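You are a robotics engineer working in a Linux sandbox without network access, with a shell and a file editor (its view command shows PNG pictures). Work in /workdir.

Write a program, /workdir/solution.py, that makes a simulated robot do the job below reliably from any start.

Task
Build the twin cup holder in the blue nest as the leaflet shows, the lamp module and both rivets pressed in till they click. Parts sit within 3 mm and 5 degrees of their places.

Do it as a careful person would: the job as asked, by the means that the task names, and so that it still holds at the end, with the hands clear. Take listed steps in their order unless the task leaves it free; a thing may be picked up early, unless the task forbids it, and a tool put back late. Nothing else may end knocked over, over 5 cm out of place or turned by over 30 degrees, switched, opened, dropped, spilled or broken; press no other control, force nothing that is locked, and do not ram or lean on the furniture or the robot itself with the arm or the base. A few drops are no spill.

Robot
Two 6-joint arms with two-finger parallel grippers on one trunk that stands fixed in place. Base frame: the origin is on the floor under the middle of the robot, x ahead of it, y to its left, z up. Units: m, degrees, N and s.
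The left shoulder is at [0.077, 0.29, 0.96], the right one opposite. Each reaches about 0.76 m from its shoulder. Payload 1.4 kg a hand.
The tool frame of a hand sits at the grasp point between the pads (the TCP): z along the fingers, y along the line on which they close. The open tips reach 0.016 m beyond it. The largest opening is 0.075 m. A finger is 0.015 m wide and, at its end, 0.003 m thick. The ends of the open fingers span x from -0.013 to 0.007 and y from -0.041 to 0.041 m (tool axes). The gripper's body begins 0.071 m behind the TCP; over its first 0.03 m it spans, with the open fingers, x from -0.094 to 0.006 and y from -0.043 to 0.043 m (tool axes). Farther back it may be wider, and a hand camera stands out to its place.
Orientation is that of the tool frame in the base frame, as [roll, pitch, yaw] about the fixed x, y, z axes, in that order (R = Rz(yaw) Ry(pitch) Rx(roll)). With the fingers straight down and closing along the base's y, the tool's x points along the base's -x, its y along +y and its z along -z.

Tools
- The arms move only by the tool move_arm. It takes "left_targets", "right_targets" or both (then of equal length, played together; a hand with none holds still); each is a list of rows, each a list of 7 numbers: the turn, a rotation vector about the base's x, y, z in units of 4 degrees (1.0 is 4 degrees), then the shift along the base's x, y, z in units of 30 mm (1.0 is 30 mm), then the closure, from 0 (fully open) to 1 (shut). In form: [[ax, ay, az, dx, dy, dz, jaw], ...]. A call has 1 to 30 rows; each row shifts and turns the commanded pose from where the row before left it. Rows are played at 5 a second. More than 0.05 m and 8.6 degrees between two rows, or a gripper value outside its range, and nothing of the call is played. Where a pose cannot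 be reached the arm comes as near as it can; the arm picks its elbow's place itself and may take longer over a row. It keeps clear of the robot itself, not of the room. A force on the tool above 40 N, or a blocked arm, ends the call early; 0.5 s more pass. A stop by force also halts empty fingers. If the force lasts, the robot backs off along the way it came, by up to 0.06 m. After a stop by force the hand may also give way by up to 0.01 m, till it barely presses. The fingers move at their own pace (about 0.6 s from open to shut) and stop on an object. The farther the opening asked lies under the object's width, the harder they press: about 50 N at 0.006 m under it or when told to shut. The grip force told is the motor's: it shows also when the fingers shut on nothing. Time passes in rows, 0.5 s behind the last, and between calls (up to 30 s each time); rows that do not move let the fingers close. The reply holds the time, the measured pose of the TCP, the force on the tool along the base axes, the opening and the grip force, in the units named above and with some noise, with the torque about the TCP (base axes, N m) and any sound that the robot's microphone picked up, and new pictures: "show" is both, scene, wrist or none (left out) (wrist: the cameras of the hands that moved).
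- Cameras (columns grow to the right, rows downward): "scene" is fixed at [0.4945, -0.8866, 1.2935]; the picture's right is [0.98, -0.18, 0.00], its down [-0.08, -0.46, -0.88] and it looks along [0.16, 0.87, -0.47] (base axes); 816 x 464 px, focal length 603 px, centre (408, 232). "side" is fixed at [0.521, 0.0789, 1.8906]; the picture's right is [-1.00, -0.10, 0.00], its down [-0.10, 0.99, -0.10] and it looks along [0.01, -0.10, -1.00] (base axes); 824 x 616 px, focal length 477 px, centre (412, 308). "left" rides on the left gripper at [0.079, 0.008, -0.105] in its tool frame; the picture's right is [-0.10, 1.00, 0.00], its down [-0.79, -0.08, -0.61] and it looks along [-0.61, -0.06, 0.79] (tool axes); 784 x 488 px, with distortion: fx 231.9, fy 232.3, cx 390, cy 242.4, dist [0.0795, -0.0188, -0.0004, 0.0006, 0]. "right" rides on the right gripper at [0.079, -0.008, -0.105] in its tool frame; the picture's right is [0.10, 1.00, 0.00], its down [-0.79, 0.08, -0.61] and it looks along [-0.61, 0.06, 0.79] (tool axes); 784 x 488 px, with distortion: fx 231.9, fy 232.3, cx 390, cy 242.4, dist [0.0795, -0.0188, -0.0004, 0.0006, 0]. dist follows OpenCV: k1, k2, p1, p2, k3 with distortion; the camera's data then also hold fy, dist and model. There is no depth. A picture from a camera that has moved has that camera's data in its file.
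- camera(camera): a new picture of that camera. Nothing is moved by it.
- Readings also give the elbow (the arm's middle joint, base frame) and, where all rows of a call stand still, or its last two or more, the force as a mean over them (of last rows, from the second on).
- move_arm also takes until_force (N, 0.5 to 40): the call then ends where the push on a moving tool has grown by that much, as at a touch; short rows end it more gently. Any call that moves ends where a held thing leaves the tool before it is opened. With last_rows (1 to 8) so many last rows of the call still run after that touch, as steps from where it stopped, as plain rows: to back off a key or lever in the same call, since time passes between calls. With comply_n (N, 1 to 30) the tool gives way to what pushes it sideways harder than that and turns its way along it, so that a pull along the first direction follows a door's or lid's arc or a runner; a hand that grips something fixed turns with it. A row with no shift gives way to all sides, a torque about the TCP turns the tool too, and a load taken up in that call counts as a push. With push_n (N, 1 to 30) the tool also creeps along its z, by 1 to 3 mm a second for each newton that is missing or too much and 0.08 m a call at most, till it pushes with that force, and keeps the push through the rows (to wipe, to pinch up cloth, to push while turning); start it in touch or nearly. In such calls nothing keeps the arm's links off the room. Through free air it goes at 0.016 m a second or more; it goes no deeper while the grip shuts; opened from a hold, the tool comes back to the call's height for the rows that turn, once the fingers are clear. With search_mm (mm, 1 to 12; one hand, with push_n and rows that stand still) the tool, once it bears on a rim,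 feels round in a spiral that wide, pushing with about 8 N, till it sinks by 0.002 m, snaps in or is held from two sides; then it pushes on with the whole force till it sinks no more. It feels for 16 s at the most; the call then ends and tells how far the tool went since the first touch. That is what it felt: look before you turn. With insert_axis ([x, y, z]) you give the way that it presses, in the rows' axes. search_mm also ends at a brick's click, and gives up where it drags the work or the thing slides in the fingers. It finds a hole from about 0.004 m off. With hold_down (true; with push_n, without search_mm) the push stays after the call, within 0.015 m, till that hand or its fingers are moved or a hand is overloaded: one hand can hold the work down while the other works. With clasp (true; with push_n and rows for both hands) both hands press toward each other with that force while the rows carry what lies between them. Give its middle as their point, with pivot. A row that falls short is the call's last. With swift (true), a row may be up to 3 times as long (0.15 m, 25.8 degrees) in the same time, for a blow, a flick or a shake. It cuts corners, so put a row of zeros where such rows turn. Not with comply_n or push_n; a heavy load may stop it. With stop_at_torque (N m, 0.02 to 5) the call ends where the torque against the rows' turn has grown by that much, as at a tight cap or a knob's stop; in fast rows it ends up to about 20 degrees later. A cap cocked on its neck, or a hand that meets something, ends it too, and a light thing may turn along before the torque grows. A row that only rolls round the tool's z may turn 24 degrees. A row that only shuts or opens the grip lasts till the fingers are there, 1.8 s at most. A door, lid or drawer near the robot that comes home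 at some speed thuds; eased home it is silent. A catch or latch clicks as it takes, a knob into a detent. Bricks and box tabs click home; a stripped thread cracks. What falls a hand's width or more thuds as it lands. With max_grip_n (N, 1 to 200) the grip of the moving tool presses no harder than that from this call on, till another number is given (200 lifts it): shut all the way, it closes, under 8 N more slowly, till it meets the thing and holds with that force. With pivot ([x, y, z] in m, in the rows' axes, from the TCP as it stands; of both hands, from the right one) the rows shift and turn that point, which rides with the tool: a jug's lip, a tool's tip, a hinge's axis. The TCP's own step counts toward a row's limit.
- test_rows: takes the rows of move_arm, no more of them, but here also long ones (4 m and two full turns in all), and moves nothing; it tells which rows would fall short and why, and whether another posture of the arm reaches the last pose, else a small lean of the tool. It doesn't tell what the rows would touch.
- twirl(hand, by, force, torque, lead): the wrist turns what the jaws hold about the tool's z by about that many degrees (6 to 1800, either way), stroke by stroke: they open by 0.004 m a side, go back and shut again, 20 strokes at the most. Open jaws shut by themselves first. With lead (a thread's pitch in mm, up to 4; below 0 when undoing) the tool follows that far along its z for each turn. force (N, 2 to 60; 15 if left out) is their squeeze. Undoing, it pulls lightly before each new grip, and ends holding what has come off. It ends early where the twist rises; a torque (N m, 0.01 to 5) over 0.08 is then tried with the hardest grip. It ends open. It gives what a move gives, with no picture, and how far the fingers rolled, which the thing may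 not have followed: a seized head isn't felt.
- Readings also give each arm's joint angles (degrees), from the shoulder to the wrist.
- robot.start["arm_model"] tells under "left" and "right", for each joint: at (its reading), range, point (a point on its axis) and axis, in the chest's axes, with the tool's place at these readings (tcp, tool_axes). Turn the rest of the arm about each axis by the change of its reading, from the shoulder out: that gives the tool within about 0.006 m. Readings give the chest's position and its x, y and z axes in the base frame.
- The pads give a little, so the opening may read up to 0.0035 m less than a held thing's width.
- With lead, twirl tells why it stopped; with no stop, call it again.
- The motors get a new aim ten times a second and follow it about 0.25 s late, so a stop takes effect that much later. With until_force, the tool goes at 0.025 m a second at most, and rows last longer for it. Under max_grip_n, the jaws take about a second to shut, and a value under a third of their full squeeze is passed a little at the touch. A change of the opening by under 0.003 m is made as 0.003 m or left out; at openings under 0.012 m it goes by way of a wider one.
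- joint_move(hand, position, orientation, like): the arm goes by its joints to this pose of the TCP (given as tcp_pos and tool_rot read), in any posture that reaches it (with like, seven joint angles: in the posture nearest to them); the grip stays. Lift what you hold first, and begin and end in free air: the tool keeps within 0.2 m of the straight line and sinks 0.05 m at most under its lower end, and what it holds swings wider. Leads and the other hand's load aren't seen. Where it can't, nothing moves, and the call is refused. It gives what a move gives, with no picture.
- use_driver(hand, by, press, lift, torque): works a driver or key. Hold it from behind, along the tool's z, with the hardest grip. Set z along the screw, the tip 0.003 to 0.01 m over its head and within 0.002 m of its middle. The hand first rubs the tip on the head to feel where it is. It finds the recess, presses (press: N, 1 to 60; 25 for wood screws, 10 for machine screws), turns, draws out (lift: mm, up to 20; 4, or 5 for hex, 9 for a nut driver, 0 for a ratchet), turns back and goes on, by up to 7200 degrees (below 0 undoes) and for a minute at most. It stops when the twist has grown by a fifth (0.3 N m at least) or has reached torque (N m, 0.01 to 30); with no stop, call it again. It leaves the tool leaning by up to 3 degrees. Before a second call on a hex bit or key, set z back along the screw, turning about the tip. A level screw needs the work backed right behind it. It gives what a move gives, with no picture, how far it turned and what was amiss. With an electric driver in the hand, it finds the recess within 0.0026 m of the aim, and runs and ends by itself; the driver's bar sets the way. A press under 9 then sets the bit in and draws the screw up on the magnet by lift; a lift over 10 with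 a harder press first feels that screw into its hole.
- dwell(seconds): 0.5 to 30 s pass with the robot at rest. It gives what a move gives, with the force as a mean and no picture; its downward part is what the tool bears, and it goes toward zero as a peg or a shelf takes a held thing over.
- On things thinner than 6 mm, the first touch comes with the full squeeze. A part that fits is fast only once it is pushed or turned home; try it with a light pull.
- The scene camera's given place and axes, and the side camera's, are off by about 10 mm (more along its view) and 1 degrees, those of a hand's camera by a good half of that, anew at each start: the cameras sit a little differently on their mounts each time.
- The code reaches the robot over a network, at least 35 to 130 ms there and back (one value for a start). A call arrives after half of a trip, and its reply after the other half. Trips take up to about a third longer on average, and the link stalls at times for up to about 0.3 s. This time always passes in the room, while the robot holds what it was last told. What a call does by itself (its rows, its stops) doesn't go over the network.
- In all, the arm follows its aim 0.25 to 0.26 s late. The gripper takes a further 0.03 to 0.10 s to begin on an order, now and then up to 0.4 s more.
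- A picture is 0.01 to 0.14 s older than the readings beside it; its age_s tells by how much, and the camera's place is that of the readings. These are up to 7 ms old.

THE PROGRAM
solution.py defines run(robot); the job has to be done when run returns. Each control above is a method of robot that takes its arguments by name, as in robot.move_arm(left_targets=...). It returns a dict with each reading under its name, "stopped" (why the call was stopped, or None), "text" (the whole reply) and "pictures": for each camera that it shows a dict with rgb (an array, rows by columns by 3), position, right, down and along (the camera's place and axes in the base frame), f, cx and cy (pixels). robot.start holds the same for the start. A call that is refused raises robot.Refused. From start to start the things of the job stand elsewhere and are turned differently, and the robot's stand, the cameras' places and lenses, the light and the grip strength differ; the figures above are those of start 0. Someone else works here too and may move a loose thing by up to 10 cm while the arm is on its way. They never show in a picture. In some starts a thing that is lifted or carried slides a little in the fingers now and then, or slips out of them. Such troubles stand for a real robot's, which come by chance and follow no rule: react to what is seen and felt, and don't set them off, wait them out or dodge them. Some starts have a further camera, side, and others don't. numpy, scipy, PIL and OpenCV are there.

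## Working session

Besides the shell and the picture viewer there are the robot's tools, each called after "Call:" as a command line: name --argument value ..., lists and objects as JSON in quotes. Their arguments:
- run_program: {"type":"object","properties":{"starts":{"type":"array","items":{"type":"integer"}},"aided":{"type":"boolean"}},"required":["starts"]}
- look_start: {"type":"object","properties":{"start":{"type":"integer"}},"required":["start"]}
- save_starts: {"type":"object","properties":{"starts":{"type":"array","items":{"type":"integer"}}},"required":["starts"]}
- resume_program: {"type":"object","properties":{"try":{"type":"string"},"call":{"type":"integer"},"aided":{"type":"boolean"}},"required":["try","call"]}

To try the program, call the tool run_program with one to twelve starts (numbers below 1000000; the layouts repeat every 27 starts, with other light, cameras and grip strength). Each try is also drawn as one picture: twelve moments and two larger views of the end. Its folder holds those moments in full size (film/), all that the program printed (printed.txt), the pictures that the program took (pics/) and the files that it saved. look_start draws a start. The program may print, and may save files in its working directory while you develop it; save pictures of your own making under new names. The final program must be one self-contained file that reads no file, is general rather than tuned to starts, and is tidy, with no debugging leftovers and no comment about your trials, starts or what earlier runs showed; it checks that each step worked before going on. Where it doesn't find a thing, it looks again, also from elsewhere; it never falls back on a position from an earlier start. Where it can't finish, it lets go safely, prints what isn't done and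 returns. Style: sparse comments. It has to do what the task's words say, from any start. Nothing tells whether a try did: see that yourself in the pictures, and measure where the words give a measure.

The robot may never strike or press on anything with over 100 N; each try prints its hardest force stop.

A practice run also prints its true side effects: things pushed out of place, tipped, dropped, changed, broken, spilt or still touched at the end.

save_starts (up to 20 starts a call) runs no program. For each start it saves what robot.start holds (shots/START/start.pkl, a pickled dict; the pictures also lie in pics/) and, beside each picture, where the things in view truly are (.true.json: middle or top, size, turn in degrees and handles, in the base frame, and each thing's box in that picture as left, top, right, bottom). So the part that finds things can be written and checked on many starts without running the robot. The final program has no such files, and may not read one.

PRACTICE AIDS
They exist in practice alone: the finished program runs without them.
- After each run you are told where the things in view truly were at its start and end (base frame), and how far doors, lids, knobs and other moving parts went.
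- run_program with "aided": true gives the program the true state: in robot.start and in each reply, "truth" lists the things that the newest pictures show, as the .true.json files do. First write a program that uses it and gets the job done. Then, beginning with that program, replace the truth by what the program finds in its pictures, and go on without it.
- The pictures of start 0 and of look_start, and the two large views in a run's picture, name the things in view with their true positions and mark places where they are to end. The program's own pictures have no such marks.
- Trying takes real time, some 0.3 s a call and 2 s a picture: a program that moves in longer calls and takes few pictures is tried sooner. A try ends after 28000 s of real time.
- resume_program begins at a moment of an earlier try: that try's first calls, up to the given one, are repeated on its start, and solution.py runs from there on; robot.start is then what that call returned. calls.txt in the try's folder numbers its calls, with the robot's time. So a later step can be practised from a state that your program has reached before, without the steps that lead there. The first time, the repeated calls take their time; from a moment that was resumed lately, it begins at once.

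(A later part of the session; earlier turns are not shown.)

```bash
cd /workdir && cat src/e_cell.py
```

```text
class GiveUp(Exception):
    """The job cannot be finished."""


class Lost(Exception):
    """A thing is not where it was thought to be."""


class Blocked(Exception):
    """A move through free air ended early."""


def on_table(shift, turn):
    return spread((shift, shift, 0), (0, 0, turn))


HAND_SWEEPS = (grid(x=(14, 2), y=(14, 2), z=(15, 3)), 2, 2), (grid(x=(32, 4), y=(32, 4), z=(28, 4)), 3, 3)
GRIP_SWEEPS = (grid(x=(10.5, 1.5), z=(10.5, 1.5), pitch=(24, 3)), 2, 3),
NEAR, WIDE = (7, 5, 3, 2, 1.5), (12, 9, 6, 4, 3, 2, 1.5)


class Cell:
    """The robot together with what it knows of the table."""

    def __init__(self, robot):
        self.robot, self.belief, self.clicks = robot, Belief(), 0
        self.hands = [Hand(name, robot.start, self.belief) for name in ("left", "right")]
        self.nest = self.belief.node("nest", None, place(z=-500), spread(0, 0), nest_mesh())
        self.trays, self.kits = {}, {}
        for hand in self.hands:
            tray = self.trays[hand] = self.belief.node("tray", None, place(z=-500), spread(0, 0), tray_mesh())
            kit = [("mat", mat_mesh(), -134, 87, 0), ("ring", ring_mesh(), -134, -24, 7),
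                   ("rivet", rivet_mesh(), -134, -110, 0)]
            kit += [("finger", finger_mesh(), -220, y, -10.3) for y in (-20, 35, 90)]
            kit += ([("housing", housing_mesh(), 0, 0, 0)] if hand.side > 0 else
                    [("plate", plate_mesh(), 0, 0, 7), ("lamp", lamp_mesh(), -220, -85, 0)])
            self.kits[hand] = [self.belief.node(name, tray, place(*at), spread((0.5, 0.5, 0.2), (0.3, 0.3, 1)), mesh)
                               for name, mesh, *at in kit]

    def parts(self, name):
        return [body for body in self.belief.bodies if body.name == name]

    def around(self, base):
        """The base and all that stands on it."""
        return [body for body in self.belief.bodies if base in body.lineage()]

    def play(self, show="none", touching=False):
        """Plays the waiting rows of both hands together; returns the last reply."""
        moving, reply = [hand for hand in self.hands if hand.rows], None
        while any(hand.rows for hand in moving):
            count, targets = min(30, max(len(hand.rows) for hand in moving)), {}
            for hand in moving:
                still = [[0.0] * 6 + [float(hand.closure)]] * count
                targets[hand.name + "_targets"], hand.rows = (hand.rows + still)[:count], hand.rows[count:]
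            reply = self.robot.move_arm(**targets, show="none" if any(hand.rows for hand in moving) else show)
            self.clicks += "snap" in reply["text"]
            cut_short = reply["stopped"] or "out of reach" in reply["text"]
            for hand in self.hands:
                hand.read(reply)
                if cut_short:
                    hand.resync()
            if cut_short and not touching:
                raise Blocked()
        for hand in moving:
            hand.learn()
        return reply

    def anchor(self, hand):
        """Restates the commanded pose outright, since rows only add to it."""
        self.play()
        angles = np.zeros(7)
        angles[hand.joints] = hand.q
        turn = Rotation.from_matrix(hand.aim[:3, :3]).as_euler("xyz", degrees=True)
        try:
            hand.read(self.robot.joint_move(hand=hand.name, position=hand.aim[:3, 3].tolist(),
                                            orientation=turn.tolist(), like=angles.tolist()))
            hand.lead = SENSE * LAG
        except self.robot.Refused:
            say('anchor refused')
            pass

    def picture(self, hand):
        """Plays what is waiting and takes a picture with this hand's camera."""
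        if any(other.rows for other in self.hands if other is not hand):
            self.play()
        if not hand.rows:
            hand.pause()
        reply = self.play("wrist")
        self.belief.loosen(hand.tool, wobble(0.4, 0.08))
        return View(reply["pictures"][hand.name], hand.camera)

    def fit_held(self, hand, view):
        """Sees how the held part sits in the fingers, where it may have slid."""
        self.belief.loosen(hand.grip, spread((0.4, 0.02, 0.4), (0.1, 0.8, 0.1)))
        self.belief.best_fit(view, [hand.held], hand.grip, spread((4, 0.3, 4), (1, 10, 1)), GRIP_SWEEPS, 0.45,
                             (4, 3, 2, 1.5), 0.25)

    def fit_scene(self, hand, view, bodies):
        """Sees where the hand stands among the bodies; returns their outline."""
        arrived, hand.arrived = hand.arrived, False
        return self.belief.best_fit(view, bodies, hand.tool, wobble(5, 0.5), HAND_SWEEPS, 0.65 if arrived else 0.5,
                                    WIDE if arrived else NEAR)

    def look(self, hand, thing):
        """Takes a picture and fits what is held, and the thing with all that stands round it."""
        view, bodies = self.picture(hand), self.around(thing.lineage()[-1])
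        if hand.held is not None:
            self.fit_held(hand, view)
        state = self.belief.state()
        outline = self.fit_scene(hand, view, bodies)
        if outline.agreement(*bodies)[1] < 0.35:
            self.belief.restore(state)
            raise Lost(thing)
        return outline

    def spots(self, view, mask, height):
        """Where the mask's patches lie on a level plane, with their pixel counts."""
        _, _, stats, centres = cv2.connectedComponentsWithStats(mask.astype(np.uint8))
        camera = view.node.T
        rays = view.rays(centres) @ camera[:3, :3].T
        points = camera[:3, 3] + rays * ((height - camera[2, 3]) / np.minimum(rays[:, 2:], -1e-3))
        keep = (points[:, 0] > 0.2) & (points[:, 0] < 0.82) & (stats[:, 4] >= 6) & (np.arange(len(points)) > 0)
        return points[keep] / MM, stats[keep, 4]

    def find_camera(self, hand, view):
        """Finds how the camera sits on the hand from the fingers in its picture."""
        state, sweep = self.belief.state(), (grid(x=(15, 1.5), y=(16.5, 1.5), z=(15, 3)), 2, 2)
        outline = self.belief.best_fit(view, hand.jaws, hand.camera, spread(0, 0), [sweep], 0.8, NEAR)
        if outline.agreement(*hand.jaws)[1] > 0.55:
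            return True
        self.belief.restore(state)
        return False

    def find_tray(self, hand, view):
        """Finds the hand's tray by its row of three orange noses."""
        red, green, blue = view.image.transpose(2, 0, 1)
        noses, _ = self.spots(view, (red > 1.7 * green + 8) & (red > 2.2 * blue + 8), 0.776)
        noses, tray, state = noses[noses[:, 1] * hand.side > 0], self.trays[hand], self.belief.state()
        for a in noses:
            for b in noses:
                span, middle = b - a, (a + b) / 2
                if 85 < span[1] < 140 and abs(span[0]) < 45 and norm(noses - middle).min() < 9:
                    yaw = np.arctan2(-span[0], span[1]) / DEG
                    tray.local = place(*middle[:2], TABLE_Z / MM + TRAY_TOP, yaw) @ place(231, -35)
                    self.belief.reset(tray, on_table(80, 10))
                    outline = self.belief.fuse(view, self.around(tray), (10, 14, 14, 10, 8, 5, 3, 2, 1.5))
                    if outline.agreement(*self.around(tray))[1] > 0.55:
                        return True
                    self.belief.restore(state)
        return False

    def find_nest(self, view):
        """Finds the blue nest, with whatever stands in it."""
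        red, green, blue = view.image.transpose(2, 0, 1)
        patches, areas = self.spots(view, (blue > 1.6 * red + 8) & (blue > 1.15 * green), TABLE_Z + NEST_TOP * MM)
        near = np.abs(patches[:, 1]) < 300
        if not near.any() or areas[near].max() < 150:
            return False
        state, bodies = self.belief.state(), self.around(self.nest)
        self.nest.local = place(*patches[near][areas[near].argmax(), :2], TABLE_Z / MM, yaw_of(self.nest.T))
        self.belief.reset(self.nest, on_table(60, 15))
        sweep = grid(x=(70, 5), y=(90, 5), yaw=(32, 4)), 3, 3
        if self.belief.best_fit(view, bodies, self.nest, spread(0, 0), [sweep], 0.7).agreement(*bodies)[1] > 0.45:
            return True
        self.belief.restore(state)
        return False

    def survey(self):
        """Finds the camera mounts, both trays and the nest, from further viewpoints where one is missed."""
        mounted, trays, nest_seen = set(), set(), False
        views = ((340, 230, 1010, 0, 20, 75), (400, 150, 960, -25, 35, 20), (380, 300, 980, 10, 15, 60),
                 (330, 120, 1000, -15, 25, 40), (420, 220, 950, -10, 25, 75), (300, 260, 960, 0, 10, 50))
        for k, (x, y, z, azimuth, tilt, gap) in enumerate(views):
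            if k >= 2 and nest_seen and len(trays) == 2:
                return
            for hand in self.hands:
                hand.open_to(gap)
                hand.travel(tool_pose((x, hand.side * y, z), hand.side * azimuth, tilt))
                hand.pause(2)
            self.play(touching=True)
            for hand in self.hands:
                view = self.picture(hand)
                if hand in mounted:
                    self.belief.fuse(view, hand.jaws, (2, 1.5))
                elif self.find_camera(hand, view):
                    mounted.add(hand)
                else:
                    continue
                if hand in trays:
                    self.fit_scene(hand, view, self.around(self.trays[hand]))
                elif self.find_tray(hand, view):
                    trays.add(hand)
                if k >= 1 and hand in trays:
                    nest_seen = self.find_nest(view) or nest_seen
        if not nest_seen or len(trays) < 2:
            raise GiveUp("the nest and both trays were not found")
```

```bash
cd /workdir && cat src/d_arm.py src/f_plan.py
```

```text
PAD = np.array([0, 0, 11]) * MM
# The joints stick, so every fine pose is approached with each joint running the same way.
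SENSE = np.array([1, 1, 1, -1, 1, 1])
RUN_UP = np.array([1.8, 1.0, 1.6, 1.2, 2.0, 2.2])
LAG = np.array([0.27, 0.65, 0.45, 0.67, 0.51, 0.59])
STIFFNESS = np.array([80, 80, 80, 10, 10, 10]) * DEG
CLEAR_Z = 0.85


def tool_pose(point, azimuth, tilt):
    """Tool pose with the pads at the point (mm), the fingers leaning by tilt towards the azimuth."""
    return place(*point, azimuth) @ pose(turn=(0, np.pi - tilt * DEG, 0)) @ pose(-PAD)


def wobble(shift, turn):
    """Covariance of a tool whose wrist is off by these millimetres and degrees."""
    lever = adjoint(place(z=-240))
    return lever @ spread(shift, turn) @ lever.T + spread(0, turn / 2)


def spin(angles):
    T = np.tile(np.eye(4), (len(angles), 1, 1))
    T[:, 0, 0] = T[:, 1, 1] = np.cos(angles * DEG)
    T[:, 1, 0] = np.sin(angles * DEG)
    T[:, 0, 1] = -T[:, 1, 0]
    return T


class Hand:
    """One arm: its kinematics with their learnt errors, and the rows waiting to be played."""

    def __init__(self, name, start, belief):
        self.name, self.belief, self.side = name, belief, 1 if name == "left" else -1
        model, chest = start["arm_model"][name], np.array(start["chest position"])
        self.joints = np.flatnonzero(norm(np.array(model["axis"])) > 0.5)
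        self.zero, self.range = np.array(model["at"])[self.joints], np.array(model["range"])[self.joints]
        frames = [pose(chest + model["point"][k], Rotation.align_vectors([model["axis"][k]], [[0, 0, 1]])[0].as_rotvec())
                  for k in self.joints]
        frames.append(pose(chest + model["tcp"], turn_of(np.array(model["tool_axes"]).T)))
        self.links = [inv(a) @ b for a, b in zip([np.eye(4)] + frames, frames)]
        self.bones, self.errors = [Node("bone")], []
        for _ in self.joints:
            self.errors.append(belief.node("joint", self.bones[-1], cov=spread(0.3, (0.05, 0.05, 2.0))))
            self.bones.append(Node("bone", self.errors[-1]))
        self.tool = belief.node("tool", self.bones[-1], cov=spread(1, 0.2))
        self.grip = belief.node("grip", self.tool, pose(PAD), spread(0, 0))
        self.jaws = [belief.node("jaw", self.tool, mesh=jaw_mesh(s)) for s in (1, -1)]
        belief.node("palm", self.tool, mesh=palm_mesh())
        self.read(start)
        picture = start["pictures"][name]
        mount = pose(picture["position"], turn_of(np.array([picture[k] for k in ("right", "down", "along")]).T))
        self.camera = belief.node("camera", self.tool, inv(self.reading) @ mount, spread(5, 0.4))
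        self.aim, self.last, self.lead = self.reading, self.q, SENSE * LAG
        self.rows, self.closure, self.goal, self.arrived = [], 1 - self.gap / 75, None, True
        self.held, self.idle_lead, self.picked_at = None, self.lead, None

    def read(self, reply):
        self.reading = pose(reply[self.name + "_tcp_pos"],
                            Rotation.from_euler("xyz", reply[self.name + "_tool_rot"], degrees=True).as_rotvec())
        self.q = self.solve([self.reading], np.array(reply[self.name + "_joint angles"])[self.joints], True)[0][0]
        self.gap, self.force = reply[self.name + "_finger_gap"] / MM, np.array(reply[self.name + "_ft_force"])
        for bone, turn, link in zip(self.bones, spin(np.r_[0, self.q - self.zero]), self.links):
            bone.local = turn @ link
        for jaw, s in zip(self.jaws, (1, -1)):
            jaw.local = place(y=s * self.gap / 2)

    def forward(self, q, as_read=False):
        """Tool poses and Jacobians for rows of joint readings: the true ones, or those the robot would tell."""
        links = self.links if as_read else [a @ e.local for a, e in zip(self.links, self.errors + [self.tool])]
        T, frames = np.tile(links[0], (len(q), 1, 1)), []
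        for angles, link in zip((q - self.zero).T, links[1:]):
            frames.append(T)
            T = T @ spin(angles) @ link
        axes, points = (np.stack([F[:, :3, k] for F in frames], -1) for k in (2, 3))
        return T, np.concatenate([np.cross(axes, T[:, :3, 3:] - points, axis=1), axes], 1)

    def solve(self, poses, seed=(0, 40, 80, 30, 90, 0), as_read=False):
        """Joint readings for the tool poses, and how far (m) each stays off."""
        poses, weight = np.array(poses), np.array([1, 1, 1, 0.2, 0.2, 0.2])
        q = np.zeros((len(poses), 6)) + seed
        low = np.maximum(self.range[:, 0], [-180, -180, 20, -180, -180, -180])
        for _ in range(40):
            T, J = self.forward(q, as_read)
            turn = Rotation.from_matrix(poses[:, :3, :3] @ T[:, :3, :3].transpose(0, 2, 1)).as_rotvec()
            error, J = np.c_[poses[:, :3, 3] - T[:, :3, 3], turn] * weight, J * weight[:, None]
            if norm(error).max() < 2e-6:
                break
            across = J.transpose(0, 2, 1)
            step = np.linalg.solve(across @ J + 1e-5 * np.eye(6), across @ error[:, :, None])[:, :, 0] / DEG
            q = np.clip(q + step / np.maximum(1, np.abs(step).max(1) / 20)[:, None], low, self.range[:, 1])
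        return q, norm(error)

    def room(self, poses):
        """Degrees left to the nearest joint limit or to a stretched elbow at each pose."""
        q, off = self.solve(poses)
        room = np.minimum(q - self.range[:, 0], self.range[:, 1] - q).min(1)
        return np.minimum(room, (q[:, 2] - 34) / 1.5) - off / MM

    def queue(self, joints):
        for q, T in zip(joints, self.forward(np.array(joints), True)[0]):
            turn, shift = turn_of(T @ inv(self.aim)) / (4 * DEG), (T[:3, 3] - self.aim[:3, 3]) / (30 * MM)
            parts = int(max(norm(turn) / 2.1, norm(shift) / 1.6)) + 1
            self.rows += [[*map(float, np.r_[turn, shift] / parts), float(self.closure)]] * parts
            self.aim, self.last = T, q

    def pause(self, rows=1):
        self.queue([self.last] * rows)

    def open_to(self, gap):
        self.closure = np.clip(1 - gap / 75, 0, 1)

    def steps(self, a, b, step):
        return int(max(norm(b[:3, 3] - a[:3, 3]) / (step * MM), norm(turn_of(b @ inv(a))) / (7.5 * DEG))) + 1

    def slide(self, goal, step=15):
        """Straight move from the commanded pose."""
        here = self.forward([self.last - self.lead])[0][0]
        shift, turn = goal[:3, 3] - here[:3, 3], turn_of(goal @ inv(here))
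        path = [pose(here[:3, 3] + t * shift, t * turn) @ pose(turn=turn_of(here))
                for t in np.linspace(0, 1, self.steps(here, goal, step) + 1)[1:]]
        self.queue(self.solve(path, self.last)[0] + self.lead)

    def hang(self):
        """How far the fingers or what they hold reach below the tool point."""
        if self.held is None:
            return 0.02
        return max(0.02, self.tool.T[2, 3] - apply(self.held.T, self.held.mesh.V)[:, 2].min())

    def travel(self, goal, floor=CLEAR_Z):
        """Goes up, across above the floor and down to the goal."""
        self.tool.local, self.goal, self.arrived = np.eye(4), None, True
        laden = self.held is not None and np.ptp(self.held.mesh.V[:, 1]) > 0.2
        self.belief.reset(self.tool, wobble(1.5, 1.0 if laden else 0.45))
        level = floor + self.hang()
        here = self.forward([self.last - self.lead])[0][0]
        if here[2, 3] < level:
            self.slide(raised(here, (level - here[2, 3]) / MM), 22)
            self.pause()
        over = raised(goal, max(0, level - goal[2, 3]) / MM)
        a, b = self.last - self.lead, self.solve([over])[0][0]
        count = max(self.steps(here, over, 40), int(np.abs(b - a).max() / 9) + 1)
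        seeds = a + np.linspace(0, 1, count + 1)[1:, None] * (b - a)
        path = self.forward(seeds)[0]
        path[:, 2, 3] = np.maximum(path[:, 2, 3], level)
        self.queue(self.solve(path, seeds)[0] + self.lead)
        if over[2, 3] > goal[2, 3] + 5 * MM:
            self.pause()
            self.slide(goal, 25)

    def settle(self, goal, height=22):
        """Comes down on the goal from above, the joints run up so that their lag is known."""
        heights = np.array([1, 1, 0.85, 0.6, 0.33, 0.14, 0.04, 0]) * height
        run_up = np.array([1, 1, 0.55, 0.22, 0.06, 0, 0, 0])[:, None] * RUN_UP * SENSE
        q = self.solve([raised(goal, h) for h in heights], self.last)[0]
        self.queue(q + self.lead - run_up)
        self.goal = q[-1]

    def plunge(self, goal, rows=4):
        """Goes straight down from a settled pose."""
        height = (self.tool.T[2, 3] - goal[2, 3]) / MM
        heights = height * (1 - np.linspace(0, 1, max(rows, int(height / 8)) + 1)[1:]) ** 1.3
        self.queue(self.solve([raised(goal, h) for h in heights], self.q)[0] + self.lead)
        self.goal = None

    def top_up(self, goal):
        """Sends the joints further by what they fell short of the goal."""
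        self.queue(np.linspace(self.last, self.last + 0.8 * (self.solve([goal], self.q)[0][0] - self.q), 4)[1:])

    def rise(self, height):
        """Goes straight up, the joints that turn back first taking up their lag."""
        heights = np.r_[0, 2, 5, np.arange(10, height, 10), height]
        q = self.solve([raised(self.tool.T, h) for h in heights], self.q)[0]
        lead = self.lead + LAG * (np.tanh(q[3] - q[0]) - SENSE)
        self.queue(q + lead)

    def strain(self, q, force, point=PAD):
        """How far the joints must be sent beyond q to push with this force at a point of the tool."""
        (T,), (J,) = self.forward([q])
        return J.T @ np.r_[force, np.cross(T[:3, :3] @ point, force)] / STIFFNESS

    def bear(self, q, force, rows=3):
        """Aims at the joint readings q while pushing with a force."""
        self.queue(np.linspace(self.last, q + self.lead - SENSE * LAG + self.strain(q, force), rows + 1)[1:])

    def learn(self):
        """Takes what the last approach fell short by into the lead."""
        if self.goal is not None:
            miss = norm((self.forward([self.goal])[0][0] - self.tool.T)[:3, 3]) / MM
            self.lead = np.clip(self.lead + (self.goal - self.q) * np.clip(0.3 + miss / 8, 0.4, 0.9), -5, 5)
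        self.goal = None

    def resync(self):
        self.rows, self.aim, self.last, self.goal = [], self.reading, self.q, None


class Kind:
    """How a sort of part is held and how it goes in; lengths in millimetres."""

    def __init__(self, grips, play, entry, caught, turns=1):
        self.grips, self.play, self.entry, self.caught = grips, play, entry, caught
        self.turns = [place(yaw=360 * k / turns) for k in range(turns)]


# A grip is x, y, the height of the lowest fingertip corner, the azimuth and the width, in the part's frame.
# Then come the extra opening, the heights over the seat at which a part enters and is surely in, and its symmetry.
KINDS = {
    "nest": Kind([(-5, y, RECESS_Z + 1, a, 25.5) for y in (0, -112, 112) for a in (0, -6, 6, -12, 12)], 24, 9, 0),
    "housing": Kind([(0, 0, 38, 0, 37)], 16, NEST_TOP - RECESS_Z, 5, 2),
    "mat": Kind([(22.5, 0, 9, 0, 14)], 15, RIM_Z - FLOOR_Z, 4),
    "finger": Kind([(0, 0, 36, 0, 20), (0, 0, 36, 180, 20), (0, 0, 36, 90, 10), (0, 0, 36, -90, 10)], 14,
                   RIM_Z - POCKET_Z, 6),
    "lamp": Kind([(0, 0, 1.5, 0, 17.6), (0, 0, 1.5, 90, 27.7)], 12, 12, 9.7, 2),
    "ring": Kind([(0, 40.8, 1, 0, 3.7), (0, -40.8, 1, 0, 3.7)], 14, 10, 4, 24),
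    "plate": Kind([(0, 0, -1.5, 0, 33)], 18, 5, 4.2, 2),
    "rivet": Kind([(0, 0, 2, 0, 16)], 12, 18, 10, 24),
}
SNAPPING = ("lamp", "rivet")
TILTS = np.arange(10, 52.1, 3)
TIP = np.array([6.4, 0, 16]) * MM


def grip_pose(grip, tilt):
    x, y, low, azimuth, _ = grip
    rise = (TIP - PAD) / MM @ [np.sin(tilt * DEG), 0, np.cos(tilt * DEG)]
    return tool_pose((x, y, low + rise), azimuth, tilt)


class Relief:
    """Height map of the table and all on it, to keep the hand clear."""
    CORNER, SIZE = np.array([150, -700]), (1400, 750)

    def __init__(self, bodies):
        faces = np.vstack([apply(b.T, b.mesh.V)[b.mesh.F[b.mesh.N @ b.T[2, :3] > 0.1]] for b in bodies]) / MM
        height = np.full(self.SIZE, TABLE_Z / MM, np.float32)
        for face in faces[np.argsort(faces[:, :, 2].max(1))]:
            cv2.fillConvexPoly(height, np.round(face[:, :2] - self.CORNER).astype(np.int32), face[:, 2].max())
        self.maps = {m: cv2.dilate(height, np.ones((2 * m - 1, 2 * m - 1))) for m in (1, 3, 6)}
        rings = jaw_mesh(1).V[4:-4].reshape(-1, 4, 3)
        self.jaw = np.vstack([rings[:-1] * t + rings[1:] * (1 - t) for t in (0, 0.25, 0.5, 0.75)]).reshape(-1, 3)
        body = [(x, y * s, z) for x in (-94, -45, 6) for y, z in ((0, -71), (43, -71), (66, -101)) for s in (-1, 1)]
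        body += [(79 + 18 * np.cos(a), y, -105 + 18 * np.sin(a)) for a in np.arange(8) * np.pi / 4
                 for y in range(-28, 29, 8)]
        self.body = np.array(body) * MM

    def depth(self, tools, points, margin):
        X = (points @ tools[:, :3, :3].transpose(0, 2, 1) + tools[:, None, :3, 3]) / MM
        cell = np.clip(np.round(X[..., :2] - self.CORNER).astype(int), 0, np.array(self.SIZE[::-1]) - 1)
        return (self.maps[margin][cell[..., 1], cell[..., 0]] - X[..., 2]).max(1)

    def crowding(self, tools, gap):
        """A cost for each tool pose: none in the clear, over 50 where the hand would touch something."""
        jaws = np.vstack([(self.jaw + [0, gap / 2 * MM, 0]) * [1, s, 1] for s in (-1, 1)])
        return (50 * (self.depth(tools, jaws, 1) > 0.3) + 2 * (self.depth(tools, jaws, 3) > 0.3)
                + 50 * (self.depth(tools, self.body, 3) > -2) + 3 * (self.depth(tools, self.body, 6) > -7))


def awkwardness(hand, tools, rise, relief, gap):
    """Cost of working at each tool pose, and up to `rise` above it."""
    room = np.minimum(hand.room(tools), hand.room(raised(tools, rise)))
    return np.maximum(0, 16 - room) ** 2 / 30 + 50 * (room < 1) + relief.crowding(tools, gap)


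def choose_grip(hand, part, seat, relief):
    """The cheapest way for a hand to take a part to its seat: cost, grip, tilt, and the turns at both ends."""
    kind, options = KINDS[part.name], []
    for grip in kind.grips:
        cost, turns = TILTS / 8 + abs((grip[3] + 45) % 90 - 45) / 6 + 6 * (abs(grip[1]) > 100), []
        for T, rise, gap in ((part.T, 50, grip[4] + kind.play), (seat, kind.entry + 30, grip[4] + 6)):
            tools = np.array([T @ turn @ grip_pose(grip, tilt) for tilt in TILTS for turn in kind.turns])
            costs = awkwardness(hand, tools, rise, relief, gap).reshape(len(TILTS), -1)
            cost = cost + costs.min(1)
            turns.append(costs.argmin(1))
        k = cost.argmin()
        options.append((cost[k], grip, TILTS[k], kind.turns[turns[0][k]], kind.turns[turns[1][k]]))
    return min(options, key=lambda option: option[0])


def seats(side):
    """Where the parts of one side belong, in the housing's frame."""
    well = place(y=side * WELL_Y)
    return {"mat": [raised(well, FLOOR_Z)], "ring": [raised(well, RIM_Z)],
            "finger": [well @ place(yaw=side * angle) @ place(POCKET_R, 0, POCKET_Z) for angle in POCKET_ANGLES],
            "lamp": [place(z=RIM_Z)], "plate": [place(z=POST_Z)],
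            "rivet": [place(side * BOSS_X, 0, POST_Z + PLATE_THICK)]}
```

```bash
cd /workdir && cat src/c_vision.py
```

```text
class View:
    """One picture with its lens; `node` is the frame of its camera."""

    def __init__(self, picture, node):
        self.node = node
        self.rgb = picture["rgb"]
        self.image = cv2.GaussianBlur(self.rgb.astype(np.float32), (0, 0), 0.6)
        self.f = np.array([picture["f"], picture.get("fy", picture["f"])], float)
        self.centre = np.array([picture["cx"], picture["cy"]], float) - 0.5
        self.dist = np.array(picture.get("dist", np.zeros(5)), float)
        self.size = np.array(self.rgb.shape[1::-1])

    def project(self, X):
        """Pixels of points in the camera's frame; far off for those outside the view."""
        x, y = np.moveaxis(X[..., :2] / np.maximum(X[..., 2:], 1e-4), -1, 0)
        k1, k2, p1, p2, k3 = self.dist
        r2 = np.minimum(x * x + y * y, 4.5)
        s = 1 + r2 * (k1 + r2 * (k2 + r2 * k3))
        return np.stack([x * s + 2 * p1 * x * y * (r2 < 4.5) + p2 * (r2 + 2 * x * x) * (r2 < 4.5),
                         y * s + 2 * p2 * x * y * (r2 < 4.5) + p1 * (r2 + 2 * y * y) * (r2 < 4.5)],
                        -1) * self.f + self.centre

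    def slope(self, X):
        """Change of the pixel with the point, as (points, 2, 3)."""
        uv = self.project(X)
        return np.stack([(self.project(X + e) - uv) * 1e6 for e in np.eye(3) * 1e-6], -1)

    def rays(self, uv):
        K = np.array([[self.f[0], 0, self.centre[0]], [0, self.f[1], self.centre[1]], [0, 0, 1]])
        flat = cv2.undistortPoints(np.asarray(uv, float).reshape(-1, 1, 2), K, self.dist)[:, 0]
        return np.c_[flat, np.ones(len(flat))]

    def inside(self, uv, margin=3):
        return ((uv > margin) & (uv < self.size - 1 - margin)).all(-1)

    def colours(self, uv):
        uv = uv.astype(np.float32)
        return cv2.remap(self.image, uv[..., 0], uv[..., 1], cv2.INTER_CUBIC, borderMode=cv2.BORDER_REPLICATE)


class Caster:
    """Casts a camera's rays at the modelled bodies."""

    def __init__(self, view, bodies):
        self.camera = view.node.T
        corners, colours, owners = [], [], []
        for k, body in enumerate(bodies):
            mesh, T = body.mesh, body.T
            tri = apply(inv(self.camera) @ T, mesh.V)[mesh.F]
            front = (np.linalg.det(tri) < -1e-15) & (tri[:, :, 2].max(1) > 0.005)
            light = 0.36 + 0.64 * np.clip(mesh.N[front] @ T[2, :3], -0.2, 1)
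            corners.append(tri[front])
            colours.append(mesh.colour[front] * light[:, None])
            owners.append(np.full(front.sum(), k))
        tri, self.colour, self.owner = np.vstack(corners), np.vstack(colours), np.concatenate(owners)
        self.solve = np.linalg.inv(tri.transpose(0, 2, 1))
        flat = tri[:, :, :2] / np.maximum(tri[:, :, 2:], 1e-4)
        behind = (tri[:, :, 2].min(1) < 0.005)[:, None]
        self.low, self.high = np.where(behind, -9, flat.min(1)), np.where(behind, 9, flat.max(1))

    def __call__(self, rays):
        """Depth, expected colour and body index (-1 for none) along each ray."""
        rays = rays / rays[:, 2:]
        nearness, face = np.zeros(len(rays)), np.full(len(rays), -1)
        cell = np.floor(rays[:, :2] * 6).astype(int) @ [1000, 1]
        for c in np.unique(cell):
            i = np.flatnonzero(cell == c)
            near = np.flatnonzero(((self.low <= rays[i, :2].max(0)) & (self.high >= rays[i, :2].min(0))).all(1))
            if len(near):
                a, b, c = (rays[i] @ self.solve[near, k].T for k in range(3))
                w = (a + b + c) * ((a >= 0) & (b >= 0) & (c >= 0))
                nearness[i] = w.max(1)
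                face[i] = np.where(nearness[i] > 0, near[w.argmax(1)], -1)
        way = rays @ self.camera[:3, :3].T
        reach = (TABLE_Z - self.camera[2, 3]) / np.minimum(way[:, 2], -1e-6)
        colour = np.where((reach * norm(way) < 2.0)[:, None], WOOD, WALL).astype(float)
        face[(nearness * reach < 1) & (reach > 0)] = -1
        colour[face >= 0] = self.colour[face[face >= 0]]
        return 1 / np.maximum(nearness, 1e-3), colour, np.where(face >= 0, self.owner[face], -1)


class Outline:
    """Points on the visible edges of the wanted bodies, with the colours expected on both sides."""

    def __init__(self, view, bodies, wanted, gap=3.0):
        self.view, self.bodies = view, wanted
        to_camera = inv(view.node.T)
        found = []
        for k, body in enumerate(wanted):
            mesh, T = body.mesh, to_camera @ body.T
            V, N = apply(T, mesh.V), mesh.N @ T[:3, :3].T
            a, b, f, g = mesh.edges.T
            one, two = (N[f] * V[a]).sum(1) < 0, (N[g] * V[a]).sum(1) < 0
            use = np.flatnonzero((one != two) | (one & mesh.sharp))
            a, b = a[use], b[use]
            span = norm(np.cross(unit(V[a]), unit(V[b]))) + 2.0 * ((V[a] * V[b]).sum(1) < 0)
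            count = np.floor(span * view.f[0] * 1.2 / gap + 0.6).astype(int)
            edge = np.repeat(np.arange(len(a)), count)
            t = ((np.arange(len(edge)) - np.repeat(np.cumsum(count) - count, count) + 0.5) / count[edge])[:, None]
            a, b = a[edge], b[edge]
            found.append(np.c_[V[a] * (1 - t) + V[b] * t, unit(V[b] - V[a]), mesh.V[a] * (1 - t) + mesh.V[b] * t,
                               np.full(len(a), k), a, b, t])
        found = np.vstack(found)
        found = found[(found[:, 2] > 0.015) & view.inside(view.project(found[:, :3]))]
        cast = Caster(view, bodies)
        found = found[cast(found[:, :3])[0] > found[:, 2] - 0.4 * MM]
        X = found[:, :3]
        slope = view.slope(X)
        along = unit(np.einsum("nij,nj->ni", slope, found[:, 3:6]))
        normal = np.c_[-along[:, 1], along[:, 0]]
        step = np.c_[np.linalg.solve(slope[:, :, :2], normal[:, :, None])[:, :, 0], np.zeros(len(X))]
        far_a, near_a, near_b, far_b = np.split(cast(np.vstack([X + s * step for s in (-2.2, -0.6, 0.6, 2.2)]))[1], 4)
        contrast = norm(near_b - near_a)
        crowded = (norm(far_a - near_a) + norm(far_b - near_b)) / np.maximum(contrast, 1)
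        keep = contrast > 0.2 * np.maximum(norm(near_a), norm(near_b))
        self.point, self.body, self.source = found[keep, 6:9], found[keep, 9].astype(int), found[keep, 10:]
        self.normal, self.before, self.after = normal[keep], near_a[keep], near_b[keep]
        self.trust = 1 / (1 + 2 * crowded[keep] ** 2)

    def world(self):
        T = np.array([body.T for body in self.bodies])[self.body]
        return np.einsum("nij,nj->ni", T[:, :3, :3], self.point) + T[:, :3, 3]

    def pixels(self):
        return self.view.project(apply(inv(self.view.node.T), self.world()))

    def response(self, offsets):
        """How well each offset along the normals looks like the expected edge (0 to 1), and the gradient there."""
        line = self.pixels()[:, None] + self.normal[:, None] * offsets[None, :, None]
        side = (self.normal[:, ::-1] * [0.7, -0.7])[:, None]
        profile = (self.view.colours(line + side) + self.view.colours(line - side)) / 2
        n = max(1, int(round(1.5 / (offsets[1] - offsets[0]))))
        padded = np.pad(profile, ((0, 0), (n, n), (0, 0)), mode="edge")
        before, after = padded[:, :-2 * n], padded[:, 2 * n:]
        expected = unit(self.after - self.before)[:, None]
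        rise = ((after - before) * expected).sum(-1)
        level = np.maximum(norm(after), norm(before)) + 12
        wanted = norm(self.after - self.before) / (np.maximum(norm(self.after), norm(self.before)) + 12)
        strength = np.clip(rise / level / (0.5 * wanted[:, None]), 0, 1)
        hue = sum(norm(seen / (norm(seen)[..., None] + 25) - (due / (norm(due)[:, None] + 25))[:, None]
                       * (norm(seen) / (norm(seen) + 25) * (norm(due)[:, None] + 25) / norm(due)[:, None])[..., None])
                  ** 2 for seen, due in ((before, self.before), (after, self.after)))
        gradient = np.gradient((profile * expected).sum(-1), axis=1)
        self.lit = np.clip((level.max(1) - 37) / 50, 0.1, 1)
        return strength * (rise / (norm(after - before) + 1)).clip(0) ** 2 / (1 + hue / 0.04), gradient

    def match(self, reach):
        """Looks along the normals for the edges; sets where each was seen and its weight."""
        if not len(self.point):
            self.seen, self.quality, self.lit = np.zeros((0, 2)), np.zeros(0), np.zeros(0)
            return
        offsets = np.arange(-reach - 2, reach + 2.01, 0.5)
        score, g = self.response(offsets)
        peak = np.zeros(g.shape, bool)
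        peak[:, 1:-1] = (g[:, 1:-1] > g[:, :-2]) & (g[:, 1:-1] >= g[:, 2:])
        score = score * (peak & (np.abs(offsets) <= reach))
        rows = np.arange(len(g))
        best = (score * np.exp(-(offsets / reach) ** 2)).argmax(1).clip(1, len(offsets) - 2)
        a, b, c = g[rows, best - 1], g[rows, best], g[rows, best + 1]
        offset = offsets[best] + 0.25 * ((a - c) / np.minimum(a - 2 * b + c, -1e-6)).clip(-1, 1)
        self.seen = self.pixels() + self.normal * offset[:, None]
        self.quality = np.where(score[rows, best] > 0.15, score[rows, best], 0)

    def residual(self):
        return ((self.seen - self.pixels()) * self.normal).sum(1)

    def normal_equations(self, scale):
        """Information matrix and gradient for the twists of the bodies, each in its own frame."""
        camera, r = self.view.node.T, self.residual()
        push = np.einsum("ni,nij->nj", self.normal, self.view.slope(apply(inv(camera), self.world()))) @ camera[:3, :3].T
        weight = self.quality * self.trust / (1 + (r / scale) ** 2) ** 2 / (1 + 0.3 * scale ** 2)
        H, g = np.zeros((6 * len(self.bodies),) * 2), np.zeros(6 * len(self.bodies))
        for k, body in enumerate(self.bodies):
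            mine, slot = self.body == k, slice(6 * k, 6 * k + 6)
            along = push[mine] @ body.T[:3, :3]
            J = np.c_[along, np.cross(self.point[mine], along)]
            H[slot, slot], g[slot] = J.T @ (J * weight[mine, None]), J.T @ (weight * r)[mine]
        return H, g

    def agreement(self, *bodies):
        """Count of the bodies' expected edge points, and the share of them that was seen in place."""
        mine = np.isin(self.body, [k for k, body in enumerate(self.bodies) if body in bodies])
        hit, weight = (self.quality > 0.2) & (np.abs(self.residual()) < 1.0), self.trust * self.lit
        return weight[mine].sum(), weight[mine & hit].sum() / (weight[mine].sum() + 2)


class Belief:
    """Joint Gaussian estimate of all uncertain frames: joint offsets, camera mounts, trays and parts."""

    def __init__(self):
        self.slots, self.cov, self.bodies = {}, np.zeros((0, 0)), []

    def node(self, name, parent=None, local=None, cov=None, mesh=None):
        node = Node(name, parent, local, mesh)
        if mesh is not None:
            self.bodies.append(node)
        if cov is not None:
            self.slots[node] = slice(len(self.cov), len(self.cov) + 6)
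            self.cov = np.pad(self.cov, (0, 6))
            self.loosen(node, cov)
        return node

    def loosen(self, node, cov):
        self.cov[self.slots[node], self.slots[node]] += cov

    def reset(self, node, cov):
        self.cov[self.slots[node]] = self.cov[:, self.slots[node]] = 0
        self.loosen(node, cov)

    def state(self):
        return [node.local for node in self.slots], self.cov.copy()

    def restore(self, state):
        for node, local in zip(self.slots, state[0]):
            node.local = local
        self.cov = state[1].copy()

    def lever(self, body, camera):
        """How the body's pose, as the camera sees it, changes with the state."""
        A, to_body = np.zeros((6, len(self.cov))), inv(body.T)
        for sign, frame in ((1, body), (-1, camera)):
            for node in frame.lineage():
                if node in self.slots:
                    A[:, self.slots[node]] += sign * adjoint(to_body @ node.T)
        return A

    def fuse(self, view, wanted, reaches=(8, 5, 3, 2, 1.5), prior=None):
        """Corrects the estimate till the wanted bodies' outlines lie on the picture's edges."""
        means, drawn = (prior or self.state())[0], None
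        for reach in reaches:
            if drawn is None or (len(drawn) and np.percentile(norm(outline.pixels() - drawn), 95) > 1.5):
                outline = Outline(view, self.bodies, wanted)
                drawn = outline.pixels()
            outline.match(reach)
            A = np.vstack([self.lever(body, view.node) for body in wanted])
            gain, shift = self.cov @ A.T, np.concatenate([twist(inv(m) @ n.local) for n, m in zip(self.slots, means)])
            for _ in range(3):
                H, g = outline.normal_equations(0.3 * reach)
                mix = np.linalg.inv(np.eye(len(H)) + H @ A @ gain)
                shift = gain @ mix @ (g + H @ A @ shift)
                for (node, slot), mean in zip(self.slots.items(), means):
                    node.local = mean @ pose(shift[slot][:3], shift[slot][3:])
        self.cov = self.cov - gain @ mix @ H @ gain.T
        self.cov = (self.cov + self.cov.T) / 2
        return outline

    def sweep(self, view, wanted, node, trials, blur=2, count=1):
        """The node's most promising distinct poses among trial moves in its own frame."""
        outline = Outline(view, self.bodies, wanted, gap=4.0)
        if len(outline.point) < 8:
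            return []
        use = slice(None, None, len(outline.point) // 250 + 1)
        X, normal, trust = outline.world()[use].astype(np.float32), outline.normal[use], outline.trust[use]
        expected = unit(outline.after - outline.before)[use].astype(np.float32)
        moves = node.T @ trials @ inv(node.T)
        moves = inv(view.node.T) @ (np.linalg.inv(moves) if node in view.node.lineage() else moves)
        soft, scores, marks = cv2.GaussianBlur(view.image, (0, 0), blur), [], []
        for some in np.array_split(moves.astype(np.float32), len(moves) // 1000 + 1):
            uv = view.project(X @ some[:, :3, :3].transpose(0, 2, 1) + some[:, None, :3, 3])
            before, after = (cv2.remap(soft, (uv + s * normal).astype(np.float32), None, cv2.INTER_LINEAR)
                             for s in (-blur, blur))
            rise = ((after - before) * expected).sum(-1)
            fit = np.tanh(4 * rise / (np.maximum(norm(after), norm(before)) + 20)) * np.abs(rise) / (norm(after - before) + 1)
            scores.append((fit * view.inside(uv)) @ trust)
            marks.append(uv[:, ::len(X) // 8])
        scores, marks, found = np.concatenate(scores), np.concatenate(marks), []
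        for _ in range(count):
            found.append(node.local @ trials[scores.argmax()])
            scores[norm(marks - marks[scores.argmax()]).mean(1) < 4 * blur] = -np.inf
        return found

    def best_fit(self, view, wanted, node, slack, sweeps, enough, reaches=(8, 6, 4, 3, 2, 1.5), margin=0.05):
        """Fits from the estimate as it stands and, till enough edges agree, from swept poses of the node."""
        prior = self.state()
        outline = self.fuse(view, wanted, reaches, prior)
        best = outline.agreement(*wanted)[1], outline, self.state()
        for trials, blur, count in sweeps:
            self.restore(prior)
            for local in self.sweep(view, wanted, node, trials, blur, count) if best[0] < enough else []:
                if best[0] < enough:
                    self.restore(prior)
                    self.loosen(node, slack)
                    node.local = local
                    outline = self.fuse(view, wanted, (4 * blur, 6, 4, 3, 2, 1.5), prior)
                    if outline.agreement(*wanted)[1] - margin > best[0]:
                        best = outline.agreement(*wanted)[1] - margin, outline, self.state()
        self.restore(best[2])
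        return best[1]


def grid(**axes):
    """Trial poses over the named axes (x, y, z in mm; roll, pitch, yaw in degrees), each as (limit, step)."""
    values = [np.arange(-axes[k][0], axes[k][0] + 1e-6, axes[k][1]) if k in axes else [0.0]
              for k in ("x", "y", "z", "roll", "pitch", "yaw")]
    values = np.stack(np.meshgrid(*values), -1).reshape(-1, 6)
    trials = np.tile(np.eye(4), (len(values), 1, 1))
    trials[:, :3, :3], trials[:, :3, 3] = Rotation.from_rotvec(values[:, 3:] * DEG).as_matrix(), values[:, :3] * MM
    return trials
```

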